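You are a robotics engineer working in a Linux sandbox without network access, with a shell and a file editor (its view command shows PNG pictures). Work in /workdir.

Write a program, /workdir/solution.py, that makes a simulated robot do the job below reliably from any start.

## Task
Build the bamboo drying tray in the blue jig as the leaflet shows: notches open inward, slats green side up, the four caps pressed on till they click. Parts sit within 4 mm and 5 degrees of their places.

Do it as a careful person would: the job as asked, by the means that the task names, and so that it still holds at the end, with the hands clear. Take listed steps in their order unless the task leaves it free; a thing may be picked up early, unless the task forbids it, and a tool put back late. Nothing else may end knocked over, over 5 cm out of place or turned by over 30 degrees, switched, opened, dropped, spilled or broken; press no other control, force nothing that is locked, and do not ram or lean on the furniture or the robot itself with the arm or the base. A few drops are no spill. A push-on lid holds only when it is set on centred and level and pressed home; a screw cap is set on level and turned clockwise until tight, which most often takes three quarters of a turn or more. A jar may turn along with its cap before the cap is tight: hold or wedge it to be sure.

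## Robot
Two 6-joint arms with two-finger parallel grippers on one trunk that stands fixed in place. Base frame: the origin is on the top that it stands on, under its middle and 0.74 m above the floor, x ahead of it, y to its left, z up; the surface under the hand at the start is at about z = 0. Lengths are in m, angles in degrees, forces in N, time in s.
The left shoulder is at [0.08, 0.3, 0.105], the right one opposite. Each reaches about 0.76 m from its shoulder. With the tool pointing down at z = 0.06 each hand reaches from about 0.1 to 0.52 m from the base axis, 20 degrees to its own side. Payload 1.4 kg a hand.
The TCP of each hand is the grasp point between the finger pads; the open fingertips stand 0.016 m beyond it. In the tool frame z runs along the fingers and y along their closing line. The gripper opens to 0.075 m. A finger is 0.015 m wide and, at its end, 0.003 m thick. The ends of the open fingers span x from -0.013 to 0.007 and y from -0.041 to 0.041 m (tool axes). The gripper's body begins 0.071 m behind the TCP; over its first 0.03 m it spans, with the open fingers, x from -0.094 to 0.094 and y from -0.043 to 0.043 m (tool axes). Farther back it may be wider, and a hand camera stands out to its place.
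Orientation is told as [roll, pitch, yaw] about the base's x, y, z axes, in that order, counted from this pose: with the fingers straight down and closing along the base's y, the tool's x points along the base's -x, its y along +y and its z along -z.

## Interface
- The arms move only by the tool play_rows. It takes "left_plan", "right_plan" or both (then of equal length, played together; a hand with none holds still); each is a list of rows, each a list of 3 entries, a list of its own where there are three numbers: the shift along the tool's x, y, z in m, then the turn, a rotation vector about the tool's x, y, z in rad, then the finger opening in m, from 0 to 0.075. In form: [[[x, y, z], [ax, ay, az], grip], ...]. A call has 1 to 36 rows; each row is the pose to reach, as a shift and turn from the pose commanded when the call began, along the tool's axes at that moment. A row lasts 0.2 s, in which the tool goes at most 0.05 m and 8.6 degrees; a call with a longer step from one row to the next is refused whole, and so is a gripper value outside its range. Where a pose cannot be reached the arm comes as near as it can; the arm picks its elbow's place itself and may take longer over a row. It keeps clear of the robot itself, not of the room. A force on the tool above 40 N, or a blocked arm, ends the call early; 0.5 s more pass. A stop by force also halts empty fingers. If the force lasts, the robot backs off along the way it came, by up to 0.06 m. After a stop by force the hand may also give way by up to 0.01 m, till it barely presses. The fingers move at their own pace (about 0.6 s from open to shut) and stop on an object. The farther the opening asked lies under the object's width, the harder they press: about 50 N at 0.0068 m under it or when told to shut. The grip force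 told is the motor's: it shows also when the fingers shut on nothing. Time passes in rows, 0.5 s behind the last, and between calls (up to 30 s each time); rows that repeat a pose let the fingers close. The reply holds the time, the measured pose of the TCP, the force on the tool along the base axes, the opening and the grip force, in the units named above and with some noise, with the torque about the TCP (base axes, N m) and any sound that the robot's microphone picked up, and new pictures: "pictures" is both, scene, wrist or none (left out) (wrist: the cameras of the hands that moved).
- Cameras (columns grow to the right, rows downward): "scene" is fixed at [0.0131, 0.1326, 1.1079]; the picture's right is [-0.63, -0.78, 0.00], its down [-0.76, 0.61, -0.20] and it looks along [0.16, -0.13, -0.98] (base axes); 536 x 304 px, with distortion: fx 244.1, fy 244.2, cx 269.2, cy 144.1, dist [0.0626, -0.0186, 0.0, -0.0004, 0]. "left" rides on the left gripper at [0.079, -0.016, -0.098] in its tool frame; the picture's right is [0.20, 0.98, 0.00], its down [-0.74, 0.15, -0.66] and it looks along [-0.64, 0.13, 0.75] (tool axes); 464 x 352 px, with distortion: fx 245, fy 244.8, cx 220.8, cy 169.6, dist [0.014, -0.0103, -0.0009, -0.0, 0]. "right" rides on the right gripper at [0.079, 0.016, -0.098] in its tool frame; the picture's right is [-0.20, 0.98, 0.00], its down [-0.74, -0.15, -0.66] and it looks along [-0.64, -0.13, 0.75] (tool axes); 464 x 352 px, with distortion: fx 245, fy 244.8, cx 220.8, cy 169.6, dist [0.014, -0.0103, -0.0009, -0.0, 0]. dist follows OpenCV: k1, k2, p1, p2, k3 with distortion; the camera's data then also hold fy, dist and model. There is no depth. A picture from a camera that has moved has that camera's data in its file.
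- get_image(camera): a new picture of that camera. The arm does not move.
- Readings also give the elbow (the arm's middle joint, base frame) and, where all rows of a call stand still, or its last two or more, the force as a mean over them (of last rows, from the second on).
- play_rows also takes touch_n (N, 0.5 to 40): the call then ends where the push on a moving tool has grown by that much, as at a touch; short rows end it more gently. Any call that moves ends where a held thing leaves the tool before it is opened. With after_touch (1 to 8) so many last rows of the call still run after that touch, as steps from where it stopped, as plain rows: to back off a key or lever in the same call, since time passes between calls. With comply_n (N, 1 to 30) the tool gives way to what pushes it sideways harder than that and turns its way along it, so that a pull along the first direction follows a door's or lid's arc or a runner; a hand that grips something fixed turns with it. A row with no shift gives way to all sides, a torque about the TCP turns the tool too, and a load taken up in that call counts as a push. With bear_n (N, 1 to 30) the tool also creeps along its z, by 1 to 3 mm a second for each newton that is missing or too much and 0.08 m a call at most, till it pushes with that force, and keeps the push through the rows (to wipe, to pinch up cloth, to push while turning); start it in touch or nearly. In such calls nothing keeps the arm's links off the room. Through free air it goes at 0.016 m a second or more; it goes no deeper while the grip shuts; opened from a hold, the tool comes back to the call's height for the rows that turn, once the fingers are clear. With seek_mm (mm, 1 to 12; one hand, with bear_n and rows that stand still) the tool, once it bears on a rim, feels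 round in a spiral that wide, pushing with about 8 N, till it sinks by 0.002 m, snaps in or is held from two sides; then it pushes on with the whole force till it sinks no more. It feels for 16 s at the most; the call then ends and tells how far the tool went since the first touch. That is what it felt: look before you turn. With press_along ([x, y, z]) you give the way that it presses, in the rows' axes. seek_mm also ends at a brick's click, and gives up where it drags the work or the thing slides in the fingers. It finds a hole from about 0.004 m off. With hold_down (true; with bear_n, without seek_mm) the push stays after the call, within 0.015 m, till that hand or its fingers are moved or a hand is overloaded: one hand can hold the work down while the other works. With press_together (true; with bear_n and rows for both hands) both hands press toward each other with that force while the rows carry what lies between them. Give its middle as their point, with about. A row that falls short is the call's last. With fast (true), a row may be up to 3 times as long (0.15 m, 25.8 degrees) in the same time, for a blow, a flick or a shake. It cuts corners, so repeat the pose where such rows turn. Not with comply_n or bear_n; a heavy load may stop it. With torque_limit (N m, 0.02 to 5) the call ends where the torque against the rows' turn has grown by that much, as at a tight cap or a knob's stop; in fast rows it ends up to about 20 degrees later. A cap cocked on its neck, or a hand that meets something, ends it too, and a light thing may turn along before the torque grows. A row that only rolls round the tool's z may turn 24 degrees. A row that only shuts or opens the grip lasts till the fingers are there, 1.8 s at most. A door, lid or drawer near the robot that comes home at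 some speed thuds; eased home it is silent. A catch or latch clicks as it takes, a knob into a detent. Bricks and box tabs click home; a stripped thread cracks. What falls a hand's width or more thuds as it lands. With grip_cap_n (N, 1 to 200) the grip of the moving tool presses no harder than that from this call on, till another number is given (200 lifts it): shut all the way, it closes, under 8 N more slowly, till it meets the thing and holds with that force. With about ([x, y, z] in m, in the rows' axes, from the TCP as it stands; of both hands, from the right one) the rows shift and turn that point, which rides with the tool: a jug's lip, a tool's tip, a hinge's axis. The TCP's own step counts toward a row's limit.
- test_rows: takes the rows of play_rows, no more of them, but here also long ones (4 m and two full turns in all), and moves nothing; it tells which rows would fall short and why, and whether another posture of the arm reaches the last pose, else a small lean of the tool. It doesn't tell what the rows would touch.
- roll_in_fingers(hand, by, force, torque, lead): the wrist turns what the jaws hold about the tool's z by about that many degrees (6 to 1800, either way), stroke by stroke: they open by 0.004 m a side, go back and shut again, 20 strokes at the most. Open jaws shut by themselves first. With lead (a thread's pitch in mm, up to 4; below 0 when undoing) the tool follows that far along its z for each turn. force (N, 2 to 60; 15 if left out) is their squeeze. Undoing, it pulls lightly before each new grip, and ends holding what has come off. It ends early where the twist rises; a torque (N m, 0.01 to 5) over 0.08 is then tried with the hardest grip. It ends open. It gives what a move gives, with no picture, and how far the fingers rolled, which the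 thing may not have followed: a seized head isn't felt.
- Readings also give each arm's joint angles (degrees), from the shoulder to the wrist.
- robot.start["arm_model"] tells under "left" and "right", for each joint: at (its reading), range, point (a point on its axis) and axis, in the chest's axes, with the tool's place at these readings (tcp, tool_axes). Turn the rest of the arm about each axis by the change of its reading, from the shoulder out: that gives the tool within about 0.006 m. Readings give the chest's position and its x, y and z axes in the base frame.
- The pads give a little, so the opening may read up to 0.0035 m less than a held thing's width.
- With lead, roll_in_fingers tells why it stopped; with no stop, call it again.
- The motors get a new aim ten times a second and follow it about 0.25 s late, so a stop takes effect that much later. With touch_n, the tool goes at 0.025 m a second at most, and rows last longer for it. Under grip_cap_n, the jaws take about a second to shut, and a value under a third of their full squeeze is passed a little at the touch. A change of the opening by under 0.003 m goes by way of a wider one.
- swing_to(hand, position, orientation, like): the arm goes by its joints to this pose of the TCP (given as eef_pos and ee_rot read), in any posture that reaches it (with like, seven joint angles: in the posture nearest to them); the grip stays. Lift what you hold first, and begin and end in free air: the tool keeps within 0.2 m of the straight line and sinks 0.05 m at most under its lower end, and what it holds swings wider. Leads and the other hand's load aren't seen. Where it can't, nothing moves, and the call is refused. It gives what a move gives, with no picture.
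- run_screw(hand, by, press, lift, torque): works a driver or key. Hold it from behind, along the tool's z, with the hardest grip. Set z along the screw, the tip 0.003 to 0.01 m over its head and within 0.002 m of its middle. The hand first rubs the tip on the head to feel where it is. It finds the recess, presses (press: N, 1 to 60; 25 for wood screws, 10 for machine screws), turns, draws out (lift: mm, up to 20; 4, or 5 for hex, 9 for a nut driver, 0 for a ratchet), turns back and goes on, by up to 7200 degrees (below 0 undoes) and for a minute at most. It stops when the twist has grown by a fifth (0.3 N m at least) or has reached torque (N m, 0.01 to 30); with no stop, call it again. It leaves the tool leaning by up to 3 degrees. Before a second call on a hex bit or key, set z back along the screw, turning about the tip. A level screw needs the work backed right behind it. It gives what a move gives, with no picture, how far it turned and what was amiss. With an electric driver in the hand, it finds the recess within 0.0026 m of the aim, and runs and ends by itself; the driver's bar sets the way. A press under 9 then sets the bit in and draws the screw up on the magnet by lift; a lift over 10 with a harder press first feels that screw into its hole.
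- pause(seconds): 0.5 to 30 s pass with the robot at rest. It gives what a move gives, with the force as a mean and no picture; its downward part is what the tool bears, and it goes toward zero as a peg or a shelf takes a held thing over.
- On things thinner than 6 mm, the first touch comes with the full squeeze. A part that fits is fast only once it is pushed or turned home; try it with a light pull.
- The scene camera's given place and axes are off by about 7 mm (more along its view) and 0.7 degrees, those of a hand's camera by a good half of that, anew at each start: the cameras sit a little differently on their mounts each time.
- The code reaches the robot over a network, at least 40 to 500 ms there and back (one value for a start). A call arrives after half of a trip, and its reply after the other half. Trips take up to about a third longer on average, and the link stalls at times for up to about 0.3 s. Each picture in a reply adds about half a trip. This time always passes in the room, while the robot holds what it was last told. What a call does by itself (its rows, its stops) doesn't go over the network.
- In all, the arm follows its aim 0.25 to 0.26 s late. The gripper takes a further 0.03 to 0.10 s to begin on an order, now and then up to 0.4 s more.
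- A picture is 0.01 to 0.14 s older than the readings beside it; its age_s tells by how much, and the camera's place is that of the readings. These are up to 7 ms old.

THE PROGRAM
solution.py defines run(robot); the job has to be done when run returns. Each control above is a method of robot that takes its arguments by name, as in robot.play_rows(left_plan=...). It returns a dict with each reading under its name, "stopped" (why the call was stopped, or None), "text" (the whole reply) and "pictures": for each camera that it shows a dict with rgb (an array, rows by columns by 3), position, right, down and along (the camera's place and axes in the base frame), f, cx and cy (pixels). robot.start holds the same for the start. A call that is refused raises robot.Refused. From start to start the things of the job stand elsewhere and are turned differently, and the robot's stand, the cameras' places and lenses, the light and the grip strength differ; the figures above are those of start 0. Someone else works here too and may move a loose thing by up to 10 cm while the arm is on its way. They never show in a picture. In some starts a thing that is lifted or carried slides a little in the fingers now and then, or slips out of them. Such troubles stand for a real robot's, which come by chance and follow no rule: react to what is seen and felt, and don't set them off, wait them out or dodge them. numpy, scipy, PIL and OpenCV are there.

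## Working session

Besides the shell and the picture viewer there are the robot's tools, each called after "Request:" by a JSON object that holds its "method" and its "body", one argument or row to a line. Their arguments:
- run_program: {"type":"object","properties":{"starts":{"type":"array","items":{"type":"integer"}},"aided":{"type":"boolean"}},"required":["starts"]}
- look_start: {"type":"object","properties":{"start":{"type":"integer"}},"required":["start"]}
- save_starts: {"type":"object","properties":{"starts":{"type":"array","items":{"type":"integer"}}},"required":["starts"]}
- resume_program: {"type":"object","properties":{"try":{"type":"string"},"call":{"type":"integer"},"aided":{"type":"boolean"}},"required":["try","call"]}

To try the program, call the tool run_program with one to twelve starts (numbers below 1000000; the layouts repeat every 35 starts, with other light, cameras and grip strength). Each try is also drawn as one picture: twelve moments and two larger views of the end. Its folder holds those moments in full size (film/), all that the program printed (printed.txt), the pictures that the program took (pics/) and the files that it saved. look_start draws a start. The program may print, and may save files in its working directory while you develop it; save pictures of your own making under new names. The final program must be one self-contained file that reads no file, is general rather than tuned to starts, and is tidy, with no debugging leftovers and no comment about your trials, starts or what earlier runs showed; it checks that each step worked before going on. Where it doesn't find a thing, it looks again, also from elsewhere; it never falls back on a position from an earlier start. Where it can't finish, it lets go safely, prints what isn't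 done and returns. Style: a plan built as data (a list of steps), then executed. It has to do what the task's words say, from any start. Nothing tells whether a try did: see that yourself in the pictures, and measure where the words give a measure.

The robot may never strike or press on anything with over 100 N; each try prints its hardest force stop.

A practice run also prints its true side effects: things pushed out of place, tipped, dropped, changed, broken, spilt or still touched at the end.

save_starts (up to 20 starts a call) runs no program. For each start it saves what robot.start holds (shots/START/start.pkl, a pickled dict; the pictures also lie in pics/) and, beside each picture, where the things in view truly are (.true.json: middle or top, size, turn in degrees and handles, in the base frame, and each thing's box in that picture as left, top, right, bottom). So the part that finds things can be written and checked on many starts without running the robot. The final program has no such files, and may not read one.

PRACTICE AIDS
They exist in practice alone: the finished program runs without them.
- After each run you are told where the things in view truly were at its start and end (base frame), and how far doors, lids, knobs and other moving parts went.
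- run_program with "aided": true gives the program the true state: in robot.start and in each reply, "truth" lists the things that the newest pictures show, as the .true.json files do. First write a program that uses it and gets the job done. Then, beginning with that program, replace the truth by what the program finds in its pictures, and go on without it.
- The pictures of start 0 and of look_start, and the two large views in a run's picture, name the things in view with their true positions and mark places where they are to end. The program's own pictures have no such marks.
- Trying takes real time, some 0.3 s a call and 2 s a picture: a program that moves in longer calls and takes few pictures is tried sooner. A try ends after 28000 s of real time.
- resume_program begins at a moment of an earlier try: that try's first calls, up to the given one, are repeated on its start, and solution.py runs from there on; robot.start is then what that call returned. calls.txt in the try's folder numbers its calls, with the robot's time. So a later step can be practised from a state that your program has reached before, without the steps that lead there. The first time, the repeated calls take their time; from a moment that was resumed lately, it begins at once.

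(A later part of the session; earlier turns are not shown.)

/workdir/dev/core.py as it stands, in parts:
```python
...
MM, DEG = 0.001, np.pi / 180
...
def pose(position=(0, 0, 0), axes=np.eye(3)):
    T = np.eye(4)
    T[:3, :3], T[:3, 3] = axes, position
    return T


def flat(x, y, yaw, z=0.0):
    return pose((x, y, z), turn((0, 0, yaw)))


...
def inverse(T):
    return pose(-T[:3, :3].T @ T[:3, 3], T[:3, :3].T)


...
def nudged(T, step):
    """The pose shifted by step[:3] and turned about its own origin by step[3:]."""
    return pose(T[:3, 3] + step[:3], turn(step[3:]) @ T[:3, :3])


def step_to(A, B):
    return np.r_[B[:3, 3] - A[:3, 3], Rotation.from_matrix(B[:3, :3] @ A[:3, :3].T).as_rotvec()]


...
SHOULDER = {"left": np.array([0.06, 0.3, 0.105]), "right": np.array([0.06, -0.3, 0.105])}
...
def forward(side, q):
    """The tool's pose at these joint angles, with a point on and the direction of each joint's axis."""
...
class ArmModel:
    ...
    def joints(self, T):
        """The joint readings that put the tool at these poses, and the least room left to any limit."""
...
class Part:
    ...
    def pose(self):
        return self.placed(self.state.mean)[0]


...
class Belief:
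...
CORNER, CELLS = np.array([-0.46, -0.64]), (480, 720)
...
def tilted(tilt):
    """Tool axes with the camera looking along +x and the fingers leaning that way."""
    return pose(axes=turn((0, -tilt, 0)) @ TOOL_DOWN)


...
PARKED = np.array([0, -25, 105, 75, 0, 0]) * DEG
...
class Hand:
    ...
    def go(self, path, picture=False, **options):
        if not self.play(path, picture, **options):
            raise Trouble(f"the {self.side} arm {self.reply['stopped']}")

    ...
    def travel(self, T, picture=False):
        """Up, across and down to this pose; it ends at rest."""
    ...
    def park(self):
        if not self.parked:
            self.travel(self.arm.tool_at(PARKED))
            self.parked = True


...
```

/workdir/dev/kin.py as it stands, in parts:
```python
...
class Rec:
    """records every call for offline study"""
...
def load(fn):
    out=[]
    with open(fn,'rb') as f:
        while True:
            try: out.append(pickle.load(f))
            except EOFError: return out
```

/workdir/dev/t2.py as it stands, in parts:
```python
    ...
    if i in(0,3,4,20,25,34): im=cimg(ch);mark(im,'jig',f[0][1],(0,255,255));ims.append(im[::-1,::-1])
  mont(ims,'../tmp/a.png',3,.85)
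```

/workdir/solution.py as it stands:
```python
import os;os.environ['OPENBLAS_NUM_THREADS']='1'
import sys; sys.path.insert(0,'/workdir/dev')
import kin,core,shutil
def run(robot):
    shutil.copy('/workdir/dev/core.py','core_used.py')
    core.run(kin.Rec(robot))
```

```bash
cd /workdir/dev && python3 - <<'E'
import kin,numpy as np
L=kin.load('../runs/010_start0/log.pkl')
print(L[70][2]['text'])
import collections
c=collections.Counter()
for run in ('010_start0','010_start2','010_start4'):
  for n,k,r in kin.load(f'../runs/{run}/log.pkl')[1:]:
    for l in r['text'].split('\n'):
        if not any(l.startswith(p) for p in ('time_s','left_','right_','chest','picture')):
            import re;c[re.sub(r'[-\d.]+','#',l)[:170]]+=1
for l,n in c.most_common(): print(n,l)
print(r.keys())
E
grep -v "trial\|in hand" ../runs/010_start2/printed.txt | sed -n 9,150p | cut -c1-130
```

```text
time_s: 348.1
left_eef_pos: [0.261, 0.3001, 0.2091]
left_ee_rot: [-0.1, -25.4, -0.2]
left_wrist_force: [0.1, 0.2, -0.3]
left_moment: [-0.05, -0.04, 0.0]
left_gripper_width: 0.0
left_grasp_force: 38.4
left_joint angles: [-0.2, -25.4, 0.0, 105.4, 74.5, 89.8, -0.4]
left_elbow: [-0.0318, 0.3003, 0.3427]
right_eef_pos: [0.1932, -0.312, 0.0743]
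right_ee_rot: [1.5, 4.8, 1.6]
right_wrist_force: [5.1, 0.8, 8.3]
right_moment: [0.07, 1.34, -0.03]
right_gripper_width: 0.0345
right_grasp_force: 0.1
right_joint angles: [-4.5, -15.3, 0.0, 130.4, 69.8, 89.0, -6.0]
right_elbow: [0.0135, -0.2972, 0.3595]
right hand out of reach, approached as far as the arm can: row 1 (row 1: the arm would meet the robot's body; short by 0.006 m and 1.0 degrees)
right joints allow a turn about the tool's z of: [140.0, -120.0]
chest position: [-0.0, -0.0, 0.1048]
chest axes: [[1.0, 0.0, 0.0], [0.0, 1.0, 0.0], [0.0, 0.0, 1.0]]
285 right joints allow a turn about the tool's z of: [#, #]
170 left joints allow a turn about the tool's z of: [#, #]
6 taken
6 right hand out of reach, approached as far as the arm can: row # (row #: the arm would meet the robot's body; short by # m and # degrees)
2 right hand out of reach, approached as far as the arm can: row # (row #: joint # at its end (# is at the shoulder); short by # m and # degrees)
dict_keys(['stopped', 'text', 'time_s', 'left_eef_pos', 'left_ee_rot', 'left_wrist_force', 'left_mean force', 'left_moment', 'left_gripper_width', 'left_grasp_force', 'left_joint angles', 'left_elbow', 'right_eef_pos', 'right_ee_rot', 'right_wrist_force', 'right_mean force', 'right_moment', 'right_gripper_width', 'right_grasp_force', 'right_joint angles', 'right_elbow', "right joints allow a turn about the tool's z of", 'chest position', 'chest axes', 'truth', 'pictures'])
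the batten at x = +0.000, y = +0.132 of the jig: left cost 0.1 tilt 20 at 0.038 swing 0 opening 0.037 final True call 29
   look 0.75 [0.79] 186
   settle [ 0.03 -0.32 -0.25  0.29  0.12 -0.14] [ 0.1 -0.1  3.7]
   look 0.72 [0.81] 188
   settle [ 0.   -0.26  0.28 -0.14  0.05  0.12] [-0.1  0.3  0.9]
  at grasp [-0.1  0.3  0.9  0.  -0.1 -0.1]
  width 0.0231 [-0.1 -0.1  0.1 -0.  -0.   0. ]
   look 0.70 [0.77] 183
   look 0.86 [0.81] 173
   settle [ 0.22 -0.15  0.31  0.11 -0.31  0.17] [-1.4  1.5 -0.5]
   look 0.85 [0.78] 183
  miss [[-1.5, 0.8, 7.2], [-1.5, 1.1, 8.6]]
   settle [-0.06  0.05  0.31  0.24 -0.08 -0.03] [-2.5  1.4 -1.7]
   look 0.85 [0.78] 185
  miss [[-2.3, 1.7, 5.9], [-2.3, 1.6, 7.7]]
   settle [-0.06  0.04  0.32  0.2  -0.06  0.01] [-2.4  1.3 -1.7]
   look 0.85 [0.79] 185
  miss [[-2.7, 1.0, 6.1], [-2.7, 1.5, 7.8]]
   settle [-0.06  0.27  0.13  0.18 -0.13  0.  ] [-1.8  0.6 -1.9]
   look 0.86 [0.8] 184
  miss [[-2.2, 0.7, 6.1], [-2.2, 1.0, 7.8]]
   settle [ 0.12  0.08  0.2   0.15 -0.07  0.22] [-1.2  1.6 -1.3]
   look 0.85 [0.77] 169
  miss [[-1.5, 0.8, 7.1], [-1.5, 1.4, 8.1]]
   settle [ 0.11 -0.19 -0.1   0.13 -0.14  0.21] [0.2 0.2 1.5]
   look 0.85 [0.81] 145
  down [[0.1, -0.0, -0.0], [0.1, 0.3, -0.2]] [1.8, -2.1, 2.3]
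   settle [ 0.03  0.55  0.41 -0.27 -0.1   0.19] [-1.4  1.1 -4.1]
   look 0.84 [0.85] 348
  result [[-0.8, 0.7, -0.0], [-0.8, 1.2, 0.4]] [0.18 0.29 0.31 0.41 0.32 0.28]
the batten at x = +0.000, y = -0.132 of the jig: left cost 3.1 tilt 20 at 0.003 swing 0 opening 0.037 final False call 46
   look 0.78 [0.88] 149
   settle [ 0.05  0.15 -0.09  0.1  -0.07  0.04] [ 0. -0. -1.]
   look 0.76 [0.89] 157
   settle [-0.02 -0.31  0.42 -0.42  0.04  0.04] [-0.  -0.   0.3]
  at grasp [-0.  -0.   0.3 -0.  -0.3 -0.1]
  width 0.023 [ 0.1  0.2 -0.  -0.   0.1  0.1]
   look 0.75 [0.85] 144
   look 0.73 [0.81] 157
   settle [ 0.11 -0.21 -0.02  0.02 -0.06 -0.14] [ 0.8 -0.3  1.9]
   look 0.73 [0.82] 158
  down [[0.2, -1.3, 0.1], [0.2, -1.3, 0.1]] [-0.1, 0.1, 1.1]
   settle [-0.04  0.53  0.66 -0.16  0.03  0.02] [-1.9  2.9 -7.1]
   look 0.73 [0.88] 356
  result [[-0.5, -0.9, 0.1], [-0.5, -1.0, 0.2]] [0.18 0.35 0.36 0.41 0.3  0.25]
the batten at x = +0.000, y = -0.132 of the jig: right cost 0.5 tilt 20 at 0.038 swing 0 opening 0.033 final True call 59
   look 0.74 [0.85] 184
   settle [ 0.04 -0.02 -0.03  0.15  0.11  0.15] [-0.5  0.   0.2]
   look 0.73 [0.86] 202
   settle [-0.16 -0.   -0.1  -0.1   0.25 -0.2 ] [0.9 0.7 0.5]
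  at grasp [0.9 0.7 0.5 0.3 0.  0.1]
  width 0.0226 [-0.1  0.1 -0.   0.   0.1 -0. ]
   look 0.71 [0.84] 181
   look 0.71 [0.84] 181
   settle [-0.07  0.2  -0.33  0.65  0.13  0.08] [-0.4 -0.4  0.2]
   look 0.74 [0.82] 179
  miss [[-1.3, -1.1, 8.1], [-1.3, -0.6, 9.6]]
   settle [ 0.02  0.13 -0.08  0.16  0.03  0.05] [-0.3  0.  -0.3]
   look 0.73 [0.83] 180
  miss [[-0.2, -0.4, 8.6], [-0.2, -0.2, 9.2]]
   settle [-0.13 -0.23 -0.25  0.36  0.15 -0.02] [0.7 0.2 2.2]
   look 0.74 [0.86] 164
  down [[-0.2, 0.5, 0.5], [-0.2, 0.4, 0.7]] [-0.3, 0.4, 0.7]
   settle [-0.04  0.57  0.12  0.04  0.19  0.18] [-0.9 -0.2 -3.2]
   look 0.73 [0.87] 320
  result [[-0.2, -0.1, -0.1], [-0.2, -0.6, -0.3]] [0.21 0.35 0.36 0.49 0.38 0.35]
the rail at x = +0.072, y = +0.000 of the jig: right cost 0.4 tilt 20 at -0.075 swing 0 opening 0.035 final True call 73
   look 0.76 [0.69, 0.69] 461
   settle [-0.04 -0.07 -0.19  0.25  0.09 -0.05] [1.  0.9 1.4]
   look 0.76 [0.72] 469
   settle [-0.14  0.08 -0.19  0.05  0.23 -0.15] [1.3 1.1 1.1]
  at grasp [ 1.3  1.1  1.1  0.2 -0.   0.1]
  width 0.0215 [ 0.  -0.1 -0.  -0.1 -0.   0.1]
   look 0.76 [0.75] 461
   look 0.76 [0.66, 0.66] 463
   settle [-0.02  0.09  0.15  0.25 -0.16  0.1 ] [-1.4 -1.5 -1.5]
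   look 0.76 [0.66, 0.66] 469
  miss [[-1.5, -1.7, 43.0], [-0.4, -1.7, 40.8]]
   settle [-0.08  0.09  0.07  0.45 -0.17 -0.2 ] [-1.3 -2.1 -1.1]
   look 0.76 [0.66, 0.66] 468
  miss [[-0.9, -3.0, 43.5], [-0.4, -3.0, 41.2]]
   settle [-0.04  0.2   0.32  0.16 -0.27 -0.01] [-1.4 -2.  -3. ]
   look 0.76 [0.67, 0.67] 469
  miss [[-1.8, -2.0, 42.0], [-1.5, -2.0, 39.3]]
   settle [ 0.13  0.16 -0.3   0.36 -0.36  0.27] [-0.5 -0.2  0.1]
   look 0.76 [0.67, 0.66] 466
  miss [[-0.6, -0.5, 44.5], [0.6, -0.5, 42.3]]
   settle [ 0.01 -0.08  0.22 -0.07 -0.23  0.14] [-0.6 -0.9 -0.5]
   look 0.76 [0.68, 0.68] 469
  down [[-0.5, -0.3, -0.3], [-0.2, -0.3, -1.5]] [0.8, 0.4, 0.0]
   settle [ 0.06 -0.17  0.21  0.22 -0.13  0.02] [-1.9 -1.1  0. ]
   look 0.77 [0.72] 443
  down [[-1.3, -1.0, 0.3], [-1.2, -1.0, -1.2]] [1.7, -0.2, 1.0]
   settle [ 0.02 -0.05 -0.18  0.25  0.01 -0.11] [-0.5 -0.1  0.9]
   look 0.79 [0.77] 407
  down [[0.4, 0.0, -0.1], [-0.0, 0.0, -0.1]] [-0.3, -0.9, -0.8]
   settle [-0.13  0.61  0.23 -0.06  0.08 -0.17] [-1.2 -1.5 -5.6]
   look 0.78 [0.71] 867
  result [[0.7, -0.1, 0.0], [0.2, -0.1, 0.3]] [0.29 0.19 0.24 0.14 0.57 0.14]
the rail at x = -0.072, y = +0.000 of the jig: right cost 3.5 tilt 10 at 0.019 swing 0 opening 0.035 final False call 90
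   look 0.75 [0.67, 0.67] 388
   settle [ 0.06 -0.05 -0.07  0.25  0.07 -0.02] [-0.5  0.6  0.5]
   look 0.75 [0.68] 447
   settle [-0.02 -0.08  0.   -0.06 -0.03 -0.07] [ 0.4 -0.2  0.7]
  at grasp [ 0.4 -0.2  0.7 -0.  -0.2  0.1]
  width 0.0213 [0. 0. 0. 0. 0. 0.]
   look 0.76 [0.71] 427
   look 0.77 [0.73] 420
   settle [ 0.13  0.06 -0.68  0.54 -0.07 -0.22] [0.8 0.8 2.6]
   look 0.77 [0.76] 421
  down [[-0.5, 0.5, 0.6], [1.6, 1.5, 1.0]] [1.2, -0.4, 3.5]
   settle [-0.3   0.35 -0.2   0.17 -0.05 -0.05] [ 0.5 -0.8  0.3]
   look 0.87 [0.8] 538
  result [[1.1, 0.9, 0.4], [1.2, 1.0, 0.9]] [0.54 0.31 0.53 0.38 0.6  0.2 ]
the rail at x = -0.072, y = +0.000 of the jig: right cost 0.4 tilt 20 at 0.075 swing 0 opening 0.035 final True call 102
   look 0.73 [0.64, 0.63] 454
   settle [ 0.15  0.28 -0.   -0.16 -0.03  0.1 ] [-0.1  0.3 -0.2]
   look 0.73 [0.65] 474
   settle [-0.07 -0.07 -0.14  0.31 -0.08 -0.1 ] [-0.8 -0.5  1. ]
  at grasp [-0.8 -0.5  1.  -0.1  0.2  0. ]
  width 0.0211 [-0.   0.6  0.   0.   0.  -0. ]
   look 0.72 [0.61, 0.6] 476
   look 0.75 [0.66, 0.66] 480
   settle [-0.11  0.06  0.3   0.14 -0.16  0.23] [-1.  -2.2 -1.7]
   look 0.76 [0.66, 0.67] 486
  miss [[-1.4, -1.4, 40.4], [-1.8, -1.4, 42.6]]
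   settle [-0.07 -0.13  0.35  0.31  0.02  0.  ] [-1.9 -2.3 -1. ]
   look 0.75 [0.67, 0.67] 487
  miss [[-0.0, -3.3, 41.4], [-1.6, -3.3, 43.3]]
   settle [ 0.03  0.17  0.11  0.17 -0.37  0.23] [-0.5 -1.5 -1.4]
   look 0.76 [0.68, 0.68] 489
  miss [[-0.1, -1.6, 40.6], [-1.2, -1.6, 43.3]]
   settle [-0.09  0.13  0.14  0.23 -0.14  0.04] [-0.6 -1.8 -1.4]
   look 0.76 [0.66, 0.66] 490
  miss [[-0.8, -1.6, 40.9], [-1.1, -1.6, 43.2]]
   settle [-0.04 -0.07  0.18  0.37 -0.04 -0.11] [-1.4 -1.9 -0.6]
   look 0.75 [0.66, 0.67] 488
  miss [[-0.8, -2.4, 41.4], [-0.9, -2.4, 43.5]]
   settle [-0.1  -0.03  0.01  0.09 -0.11 -0.01] [ 0.3 -0.9  0.2]
   look 0.76 [0.67, 0.68] 488
  down [[0.2, -0.5, -0.0], [0.1, -0.5, 0.5]] [0.8, 0.8, 0.1]
   settle [-0.17  0.14 -0.01  0.23  0.06 -0.16] [-0.2 -1.3 -0.6]
```

```bash
cd /workdir
cat > dev/exp1.py <<'E'
import os;os.environ['OPENBLAS_NUM_THREADS']='1'
import sys; sys.path.insert(0,'/workdir/dev')
import kin,pickle
from core import *
def run(robot):
    R=kin.Rec(robot);B=Belief(R.start,np.eye(4));fo=np.zeros(CELLS,np.float32);rng=np.random.default_rng(1)
    H={s:Hand(R,B,s,fo) for s in SHOULDER}
    for h in H.values(): h.grip=0;h.go([PARKED]*2)
    out=[]
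    if abs(R.start['left_eef_pos'][2]-.1156)<3e-4:
      h=H['right'];O=inverse(forward('right',h.aim)[0])
      for z in(.018,.1):
        for tilt in(-15,0,12,25,40):
          for roll in(0,25,50,80,110,-50):
            rs=np.arange(.30,.039,-.01);Ts=[pose(SHOULDER['right']*[1,1,0])@flat(r,0,roll*DEG,z)@tilted(tilt*DEG) for r in rs]
            st=[step_to(np.eye(4),O@T) for T in Ts]
            try: t=R.test_rows(right_plan=[[s[:3].tolist(),s[3:].tolist(),.03] for s in st])['text']
            except R.Refused as e: t='REF '+str(e)
            out.append((z,tilt,roll,t))
      pickle.dump(out,open('reach.pkl','wb'))
    D=np.array([.25,.6,.4,.25,.37,.3])*DEG;data=[]
    for side,(x,y,hd,tilt) in (('left',(.33,.05,0,20)),('right',(.36,-.1,90,20)),('right',(.3,-.33,0,20)),('left',(.5,.2,-60,36))):
        h=H[side];T0=flat(x,y,hd*DEG,.12)@tilted(tilt*DEG);h.travel(T0);edge=np.array([-D,D])*.8
        for k in range(7):
            T=nudged(T0,np.r_[rng.normal(0,.0015,2),-.004*k,rng.normal(0,.004,3)]);want=h.arm.joints(T)[0]
            for it in range(4):
                q0=h.arm.q;e=want-q0;move=np.abs(e)>.04*DEG
                cmd=np.where(move,want+edge[(e>0)*1,range(6)],q0+np.clip(h.aim-q0,edge[0]*.7,edge[1]*.7))
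                h.go([(cmd+h.aim)/2,cmd]);q=h.arm.q;data.append((side,x,k,it,want,q0,cmd,q,h.reply['time_s']))
                for j in np.flatnonzero(move):
                    s=int(e[j]>0);sg=2*s-1
                    if (q[j]-q0[j])*sg>.05*DEG: edge[s,j]+=.7*(cmd[j]-q[j]-edge[s,j])
                    else: edge[s,j]=cmd[j]-q[j]
        h.park()
    pickle.dump(data,open('fb.pkl','wb'))
E
cp dev/exp1.py solution.py
```

```text
(no output)
```

Request:
{"method": "run_program", "body": {
  "starts": [2,4],
  "aided": true
}}

```text
start 2: the program ran to its end; ended at 154 s after 182 calls; force stops 0; side effects: none; picture: runs/011_start2/film.png
truly, at the start (base frame, m): pinned foot batten middle [0.439, 0.184, 0.028], turned 11.0 degrees; notched rail middle [0.283, -0.199, 0.009], turned -1.0 degrees; brown cover strip middle [0.39, -0.311, 0.005], turned -2.0 degrees; pinned foot batten middle [0.498, 0.033, 0.028], turned 1.0 degrees; notched rail middle [0.384, -0.263, 0.009], turned 1.0 degrees; brown cover strip middle [0.376, -0.357, 0.005], turned 0.0 degrees; green bamboo slat middle [0.239, 0.287, 0.005], turned -6.0 degrees; green bamboo slat middle [0.279, 0.263, 0.005], turned 0.0 degrees; green bamboo slat middle [0.327, 0.289, 0.005], turned 5.0 degrees; green bamboo slat middle [0.371, 0.303, 0.005], turned -1.0 degrees; green bamboo slat middle [0.137, 0.184, 0.005], turned 174.0 degrees; green bamboo slat middle [0.548, 0.086, 0.005], turned -3.0 degrees; green bamboo slat middle [0.5, 0.285, 0.005], turned 0.0 degrees; green bamboo slat middle [0.542, 0.269, 0.005], turned 2.0 degrees; green bamboo slat middle [0.598, 0.334, 0.005], turned -180.0 degrees; bamboo pin cap middle [0.571, -0.088, 0.01], turned 10.0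 degrees
truly, at the end (base frame, m): pinned foot batten middle [0.439, 0.184, 0.028], turned 11.0 degrees; notched rail middle [0.283, -0.199, 0.009], turned -1.0 degrees; brown cover strip middle [0.39, -0.311, 0.005], turned -2.0 degrees; pinned foot batten middle [0.498, 0.033, 0.028], turned 1.0 degrees; notched rail middle [0.384, -0.263, 0.009], turned 1.0 degrees; brown cover strip middle [0.376, -0.357, 0.005], turned 0.0 degrees; green bamboo slat middle [0.239, 0.287, 0.005], turned -6.0 degrees; green bamboo slat middle [0.279, 0.263, 0.005], turned 0.0 degrees; green bamboo slat middle [0.327, 0.289, 0.005], turned 5.0 degrees; green bamboo slat middle [0.371, 0.303, 0.005], turned -1.0 degrees; green bamboo slat middle [0.137, 0.184, 0.005], turned 174.0 degrees; green bamboo slat middle [0.548, 0.086, 0.005], turned -3.0 degrees; green bamboo slat middle [0.5, 0.285, 0.005], turned 0.0 degrees; green bamboo slat middle [0.542, 0.269, 0.005], turned 2.0 degrees; green bamboo slat middle [0.598, 0.334, 0.005], turned -180.0 degrees; bamboo pin cap middle [0.571, -0.088, 0.01], turned 10.0 degrees

start 4: the program ran to its end; ended at 199 s after 182 calls; force stops 0; side effects: none; picture: runs/011_start4/film.png
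truly, at the start (base frame, m): pinned foot batten middle [0.43, -0.028, 0.028], turned 3.0 degrees; notched rail middle [0.326, -0.263, 0.009], turned -1.0 degrees; brown cover strip middle [0.319, -0.362, 0.005], turned 1.0 degrees; pinned foot batten middle [0.487, -0.025, 0.028], turned 0.0 degrees; notched rail middle [0.283, -0.313, 0.009], turned -2.0 degrees; brown cover strip middle [0.286, -0.41, 0.005], turned 3.0 degrees; green bamboo slat middle [0.136, 0.047, 0.005], turned 7.0 degrees; green bamboo slat middle [0.226, 0.234, 0.005], turned 2.0 degrees; green bamboo slat middle [0.274, 0.211, 0.005], turned -1.0 degrees; green bamboo slat middle [0.323, 0.216, 0.005], turned -4.0 degrees; green bamboo slat middle [0.364, 0.218, 0.005], turned 5.0 degrees; green bamboo slat middle [0.424, 0.215, 0.005], turned -16.0 degrees; green bamboo slat middle [0.48, 0.099, 0.005], turned -90.0 degrees; green bamboo slat middle [0.49, 0.263, 0.005], turned -9.0 degrees; green bamboo slat middle [0.596, 0.277, 0.005], turned 53.0 degrees; bamboo pin cap middle [0.427, -0.187, 0.01], turned -131.0 degrees
truly, at the end (base frame, m): pinned foot batten middle [0.43, -0.028, 0.028], turned 3.0 degrees; notched rail middle [0.326, -0.263, 0.009], turned -1.0 degrees; brown cover strip middle [0.319, -0.362, 0.005], turned 1.0 degrees; pinned foot batten middle [0.487, -0.025, 0.028], turned 0.0 degrees; notched rail middle [0.283, -0.313, 0.009], turned -2.0 degrees; brown cover strip middle [0.286, -0.41, 0.005], turned 3.0 degrees; green bamboo slat middle [0.136, 0.047, 0.005], turned 7.0 degrees; green bamboo slat middle [0.226, 0.234, 0.005], turned 2.0 degrees; green bamboo slat middle [0.274, 0.211, 0.005], turned -1.0 degrees; green bamboo slat middle [0.323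, 0.216, 0.005], turned -4.0 degrees; green bamboo slat middle [0.364, 0.218, 0.005], turned 5.0 degrees; green bamboo slat middle [0.424, 0.215, 0.005], turned -16.0 degrees; green bamboo slat middle [0.48, 0.099, 0.005], turned -90.0 degrees; green bamboo slat middle [0.49, 0.263, 0.005], turned -9.0 degrees; green bamboo slat middle [0.596, 0.277, 0.005], turned 53.0 degrees; bamboo pin cap middle [0.561, -0.006, 0.01], turned 133.0 degrees
```

```bash
cd /workdir/dev && python3 - <<'E'
import pickle,numpy as np
from core import *
np.set_printoptions(precision=2,suppress=True,linewidth=200,formatter={'float':'{:5.2f}'.format})
o=pickle.load(open('../runs/011_start2/reach.pkl','rb'))
print(o[6][3][:900]);print(o[12][3][:600])
d=pickle.load(open('../runs/011_start2/fb.pkl','rb'))
for side,x,k,it,want,q0,cmd,q,t in d[:44]:
    print(side[0],k,it,'e0',(want-q0)/DEG,'cmd-q',(cmd-q)/DEG,'err',(q-want)/DEG,step_to(forward(side,want)[0],forward(side,q)[0])[:3]*1000)
for r in ('011_start2','011_start4'):
    d=pickle.load(open(f'../runs/{r}/fb.pkl','rb'))
    E=np.array([step_to(forward(a[0],a[4])[0],forward(a[0],a[7])[0])*np.repeat([1e3,57.3],3) for a in d]).reshape(4,7,4,6)
    print(np.sqrt((E[:,1:]**2).mean((0,1))))
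E
```

```text
right hand would fall short: row 15, 16, 17, 18, 19, 20, 21, 22, 23, 24, 25, 26, 27 (row 15: the arm would meet the robot's body; short by 0.005 m and 0.0 degrees; no clear posture reaches the last pose from here)
right hand would fall short: row 13, 14, 15, 16, 17, 18, 19, 20, 21, 22, 23, 24, 25, 26, 27 (row 13: the arm would meet the robot's body; short by 0.011 m and 0.0 degrees; no clear posture reaches the last pose from here)
l 0 0 e0 [ 0.13  0.29 -0.10 -0.04  0.29 -0.10] cmd-q [ 0.02  0.57 -0.28  0.12  0.35 -0.24] err [ 0.18 -0.09 -0.04  0.06 -0.06 -0.00] [ 0.57  0.80  0.70]
l 0 1 e0 [-0.18  0.09  0.04 -0.06  0.06  0.00] cmd-q [-0.18  0.51 -0.17 -0.32  0.39 -0.13] err [-0.02  0.03 -0.07  0.12 -0.05 -0.04] [-0.33 -0.10  0.10]
l 0 2 e0 [ 0.02 -0.03  0.07 -0.12  0.05  0.04] cmd-q [-0.02  0.35  0.39 -0.40  0.01 -0.13] err [-0.13  0.05 -0.07  0.08  0.38 -0.04] [ 0.17  0.20  0.10]
l 0 3 e0 [ 0.13 -0.05  0.07 -0.08 -0.38  0.04] cmd-q [-0.03 -0.40  0.28 -0.25 -0.19 -0.11] err [ 0.11 -0.08  0.11 -0.15 -0.11 -0.06] [ 0.37  0.10 -0.00]
l 1 0 e0 [-0.21  0.71 -0.05 -0.22 -0.12  0.03] cmd-q [-0.15  0.57 -0.15 -0.21 -0.21 -0.03] err [-0.04 -0.05 -0.15 -0.08 -0.00 -0.12] [ 0.51 -0.95  1.09]
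l 1 1 e0 [ 0.04  0.05  0.15  0.08  0.00  0.12] cmd-q [-0.22  0.52  0.01  0.30 -0.12  0.01] err [ 0.07  0.04  0.31 -0.10 -0.04  0.23] [-0.39  1.05 -1.71]
l 1 2 e0 [-0.07 -0.04 -0.31  0.10  0.04 -0.23] cmd-q [-0.04  0.40 -0.50  0.30 -0.19 -0.17] err [-0.12  0.01  0.31 -0.01  0.03 -0.06] [-1.39  0.35 -1.61]
l 1 3 e0 [ 0.12 -0.01 -0.31  0.01 -0.03  0.06] cmd-q [-0.06  0.39 -0.66  0.20 -0.12  0.02] err [ 0.07 -0.01  0.15  0.01  0.01  0.06] [-0.19  0.85 -0.71]
l 2 0 e0 [ 0.12 -0.64  1.61 -1.50 -0.22  0.27] cmd-q [-0.04 -0.75  0.42 -0.49 -0.31  0.04] err [-0.00  0.32 -0.32  0.26  0.09 -0.00] [ 0.40 -0.04 -0.50]
l 2 1 e0 [ 0.00 -0.32  0.32 -0.26 -0.09  0.00] cmd-q [ 0.07 -0.83  0.49 -0.52 -0.37  0.00] err [-0.11  0.18 -0.17  0.11  0.09  0.02] [-0.10 -0.54 -0.30]
l 2 2 e0 [ 0.11 -0.18  0.17 -0.11 -0.09 -0.02] cmd-q [ 0.04 -0.94  0.65 -0.52 -0.46  0.04] err [-0.08  0.17 -0.20  0.03  0.10 -0.01] [ 0.40 -0.74  0.00]
l 2 3 e0 [ 0.08 -0.17  0.20 -0.03 -0.10  0.01] cmd-q [ 0.09 -0.37 -0.04 -0.07 -0.57  0.06] err [-0.05 -0.57  0.69 -0.26  0.11 -0.04] [-1.40  1.36  0.20]
l 3 0 e0 [-0.03  0.83 -0.10 -0.61  0.09 -0.04] cmd-q [-0.09  0.67 -0.58 -0.37  0.11 -0.14] err [ 0.18 -0.14 -0.03 -0.14  0.01 -0.05] [ 1.32  0.35  1.09]
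l 3 1 e0 [-0.18  0.14  0.03  0.14 -0.01  0.05] cmd-q [-0.17  0.60 -0.38  0.19  0.12 -0.01] err [ 0.09  0.03 -0.06  0.11 -0.03  0.05] [ 0.22  0.55  0.09]
l 3 2 e0 [-0.09 -0.03  0.06 -0.11  0.03 -0.05] cmd-q [-0.05  0.47  0.14 -0.34  0.07 -0.17] err [-0.09 -0.01  0.02 -0.07 -0.01  0.01] [-0.28 -0.55 -0.01]
l 3 3 e0 [ 0.09  0.01 -0.02  0.07  0.01 -0.01] cmd-q [ 0.06  0.45 -0.09  0.34  0.09 -0.20] err [ 0.03 -0.04  0.22 -0.12 -0.04  0.09] [-0.28  0.45 -0.81]
l 4 0 e0 [-0.15  0.47  0.08 -0.17 -0.10  0.34] cmd-q [-0.18  0.74  0.21 -0.20 -0.26  0.12] err [ 0.10 -0.13 -0.06 -0.17 -0.31 -0.12] [ 0.50 -0.98  1.11]
l 4 1 e0 [-0.10  0.13  0.06  0.17  0.31  0.12] cmd-q [-0.13  0.50  0.22  0.12  0.20  0.02] err [-0.02  0.20 -0.01  0.22 -0.09  0.06] [-0.90  0.42 -1.29]
l 4 2 e0 [ 0.02 -0.20  0.01 -0.22  0.09 -0.06] cmd-q [-0.06 -0.65  0.18 -0.32  0.10 -0.16] err [-0.05  0.10 -0.03  0.08  0.07 -0.00] [-0.20  0.02 -0.49]
l 4 3 e0 [ 0.05 -0.10  0.03 -0.08 -0.07  0.00] cmd-q [-0.05 -0.66  0.11 -0.35 -0.22 -0.10] err [ 0.12  0.04  0.00  0.05 -0.14 -0.02] [ 0.10  0.42 -0.29]
l 5 0 e0 [-0.37 -0.74  1.82 -1.35  0.22 -0.94] cmd-q [-0.06 -1.03  0.62 -0.47  0.07 -0.36] err [-0.07  0.38 -0.41  0.12  0.05  0.19] [ 0.71 -0.98 -0.38]
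l 5 1 e0 [ 0.07 -0.38  0.41 -0.12 -0.05 -0.19] cmd-q [-0.02 -0.81  0.33 -0.34 -0.18 -0.22] err [ 0.00 -0.10  0.17 -0.10 -0.08 -0.08] [-0.39  0.02 -0.18]
l 5 2 e0 [-0.00  0.10 -0.17  0.10  0.08  0.08] cmd-q [-0.05  0.60 -0.74  0.27  0.11  0.10] err [ 0.04 -0.04  0.15 -0.08 -0.02 -0.06] [-0.09  0.32 -0.48]
l 5 3 e0 [-0.04  0.04 -0.15  0.08  0.02  0.06] cmd-q [-0.01  0.41 -0.73  0.26  0.13  0.20] err [-0.01 -0.03 -0.01  0.01 -0.08 -0.09] [-0.19 -0.28  0.22]
l 6 0 e0 [ 0.66  1.51 -1.00 -0.29 -0.34  0.57] cmd-q [ 0.40  0.61 -0.58 -0.07 -0.42  0.29] err [-0.42 -0.02 -0.15 -0.30  0.22 -0.10] [-0.02 -2.97  1.07]
l 6 1 e0 [ 0.42  0.02  0.15  0.30 -0.22  0.10] cmd-q [ 0.20  0.35  0.12  0.38 -0.38  0.24] err [ 0.08  0.05  0.26 -0.12  0.03  0.02] [-0.12  0.93 -1.53]
l 6 2 e0 [-0.08 -0.05 -0.26  0.12 -0.03 -0.02] cmd-q [ 0.07 -0.56 -0.07 -0.19 -0.18  0.09] err [-0.16 -0.28 -0.55  0.53 -0.06  0.11] [-0.62 -0.97  4.17]
l 6 3 e0 [ 0.16  0.28  0.55 -0.53  0.06 -0.11] cmd-q [ 0.20  0.40  0.17  0.02  0.09 -0.06] err [ 0.02  0.20  0.02 -0.18  0.01 -0.19] [ 0.58 -0.47 -1.23]
r 0 0 e0 [ 0.17  0.77 -0.90  0.51 -0.09 -0.38] cmd-q [ 0.00  0.57 -0.50  0.32 -0.13 -0.40] err [ 0.20 -0.09  0.18 -0.12 -0.16  0.16] [-0.78  0.50 -0.31]
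r 0 1 e0 [-0.20  0.09 -0.18  0.12  0.16 -0.16] cmd-q [-0.16  0.46 -0.50  0.33  0.14 -0.53] err [-0.04  0.08  0.05 -0.04  0.16  0.18] [-0.28  0.20 -0.71]
r 0 2 e0 [ 0.04 -0.08 -0.05  0.04 -0.16 -0.18] cmd-q [-0.05 -0.46 -0.29  0.05  0.04 -0.28] err [-0.11 -0.02 -0.19  0.27 -0.22 -0.25] [ 0.62 -1.30  0.89]
r 0 3 e0 [ 0.11  0.02  0.19 -0.27  0.22  0.25] cmd-q [-0.07 -0.24  0.27 -0.24  0.10  0.24] err [ 0.13 -0.11  0.05  0.04  0.09 -0.00] [-0.98  0.70  0.39]
r 1 0 e0 [-0.01 -0.87  2.14 -1.73  0.05  0.21] cmd-q [-0.08 -0.32  0.08 -0.29  0.03  0.06] err [ 0.02 -0.15  0.20  0.06  0.09  0.18] [-1.29 -0.29 -0.09]
r 1 1 e0 [-0.02  0.15 -0.20 -0.06 -0.09 -0.18] cmd-q [-0.07  0.49 -0.55 -0.05 -0.15 -0.29] err [ 0.01 -0.01  0.20 -0.23  0.12 -0.07] [-0.09  0.41 -0.79]
r 1 2 e0 [-0.01  0.01 -0.20  0.23 -0.12  0.07] cmd-q [ 0.09  0.41 -0.69  0.38 -0.29  0.10] err [-0.15 -0.07  0.14 -0.25  0.14  0.02] [ 0.71 -0.19 -0.09]
r 1 3 e0 [ 0.15  0.07 -0.14  0.25 -0.14 -0.02] cmd-q [ 0.04  0.23 -0.00 -0.10 -0.14  0.09] err [-0.07  0.26 -0.64  0.48 -0.15  0.00] [ 1.11 -0.39  1.31]
r 2 0 e0 [-0.00  0.62  0.41 -0.69  0.31 -0.29] cmd-q [-0.12  0.31  0.43 -0.49  0.34 -0.33] err [ 0.14 -0.01 -0.29  0.38 -0.28  0.02] [-0.39 -0.17  1.19]
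r 2 1 e0 [-0.14  0.01  0.29 -0.38  0.28 -0.02] cmd-q [-0.10  0.21  0.69 -0.67  0.34 -0.16] err [-0.07  0.01 -0.34  0.29 -0.01 -0.05] [ 0.51 -0.27  1.49]
r 2 2 e0 [ 0.07 -0.01  0.34 -0.29  0.01  0.05] cmd-q [ 0.11  0.22  0.36 -0.31  0.18  0.20] err [-0.09 -0.01  0.33 -0.27  0.05 -0.09] [ 0.11 -0.47 -1.41]
r 2 3 e0 [ 0.09  0.01 -0.33  0.27 -0.05  0.09] cmd-q [ 0.06  0.14 -0.05  0.11 -0.12  0.19] err [ 0.06  0.07 -0.15 -0.07 -0.07  0.01] [ 0.71  0.63  0.29]
r 3 0 e0 [-0.32 -0.46  1.57 -1.27  0.22 -0.25] cmd-q [-0.19 -0.69  0.58 -0.39  0.18 -0.42] err [ 0.07  0.33 -0.12 -0.00  0.17  0.10] [-0.08  1.08 -1.31]
r 3 1 e0 [-0.07 -0.33  0.12  0.00 -0.17 -0.10] cmd-q [-0.15 -0.82  0.58 -0.32  0.14 -0.48] err [-0.02  0.24 -0.04  0.05 -0.28  0.09] [ 0.42 -0.82 -1.31]
r 3 2 e0 [ 0.02 -0.24  0.04 -0.05  0.28 -0.09] cmd-q [-0.06 -0.86  0.41 -0.52  0.06 -0.08] err [-0.07  0.11 -0.05  0.13  0.16 -0.40] [ 0.02 -0.12 -0.41]
r 3 3 e0 [ 0.07 -0.11  0.05 -0.13 -0.16  0.40] cmd-q [ 0.02 -0.75  0.49 -0.55 -0.00  0.06] err [ 0.05 -0.08  0.08  0.03  0.06  0.13] [-0.78  0.18  0.09]
[[ 1.00  0.94  1.70  0.21  0.30  0.15]
 [ 0.66  0.64  1.23  0.15  0.21  0.16]
 [ 0.77  0.56  1.26  0.12  0.17  0.17]
 [ 0.68  0.64  1.04  0.10  0.19  0.16]]
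[[ 0.67  0.63  0.96  0.18  0.27  0.17]
 [ 0.74  0.46  0.94  0.12  0.21  0.14]
 [ 0.85  0.58  1.13  0.15  0.22  0.13]
 [ 0.77  0.53  0.90  0.11  0.16  0.10]]
```

```bash
cd /workdir/dev && python3 - <<'E'
import pickle,numpy as np
import matplotlib;matplotlib.use('Agg');import matplotlib.pyplot as plt
DEG=np.pi/180
fig,ax=plt.subplots(2,3,figsize=(18,10))
for r,m in (('011_start2','o'),('011_start4','x')):
    d=pickle.load(open(f'../runs/{r}/fb.pkl','rb'))
    for c in range(4):
        a=d[28*c:28*c+28]
        x=np.array([v[6]-v[5] for v in a])/DEG;y=np.array([v[7]-v[5] for v in a])/DEG
        for j in range(6): ax.flat[j].plot(x[:,j],y[:,j],m,color='rgbk'[c],ms=4);ax.flat[j].set_xlim(-2,2);ax.flat[j].set_ylim(-1.5,1.5);ax.flat[j].grid(True);ax.flat[j].plot([-2,2],[-2,2],'k:',lw=.5)
plt.tight_layout();plt.savefig('../tmp/a.png',dpi=90)
E
```

```text
Traceback (most recent call last):
  File "<stdin>", line 2, in <module>
ModuleNotFoundError: No module named 'matplotlib'
```

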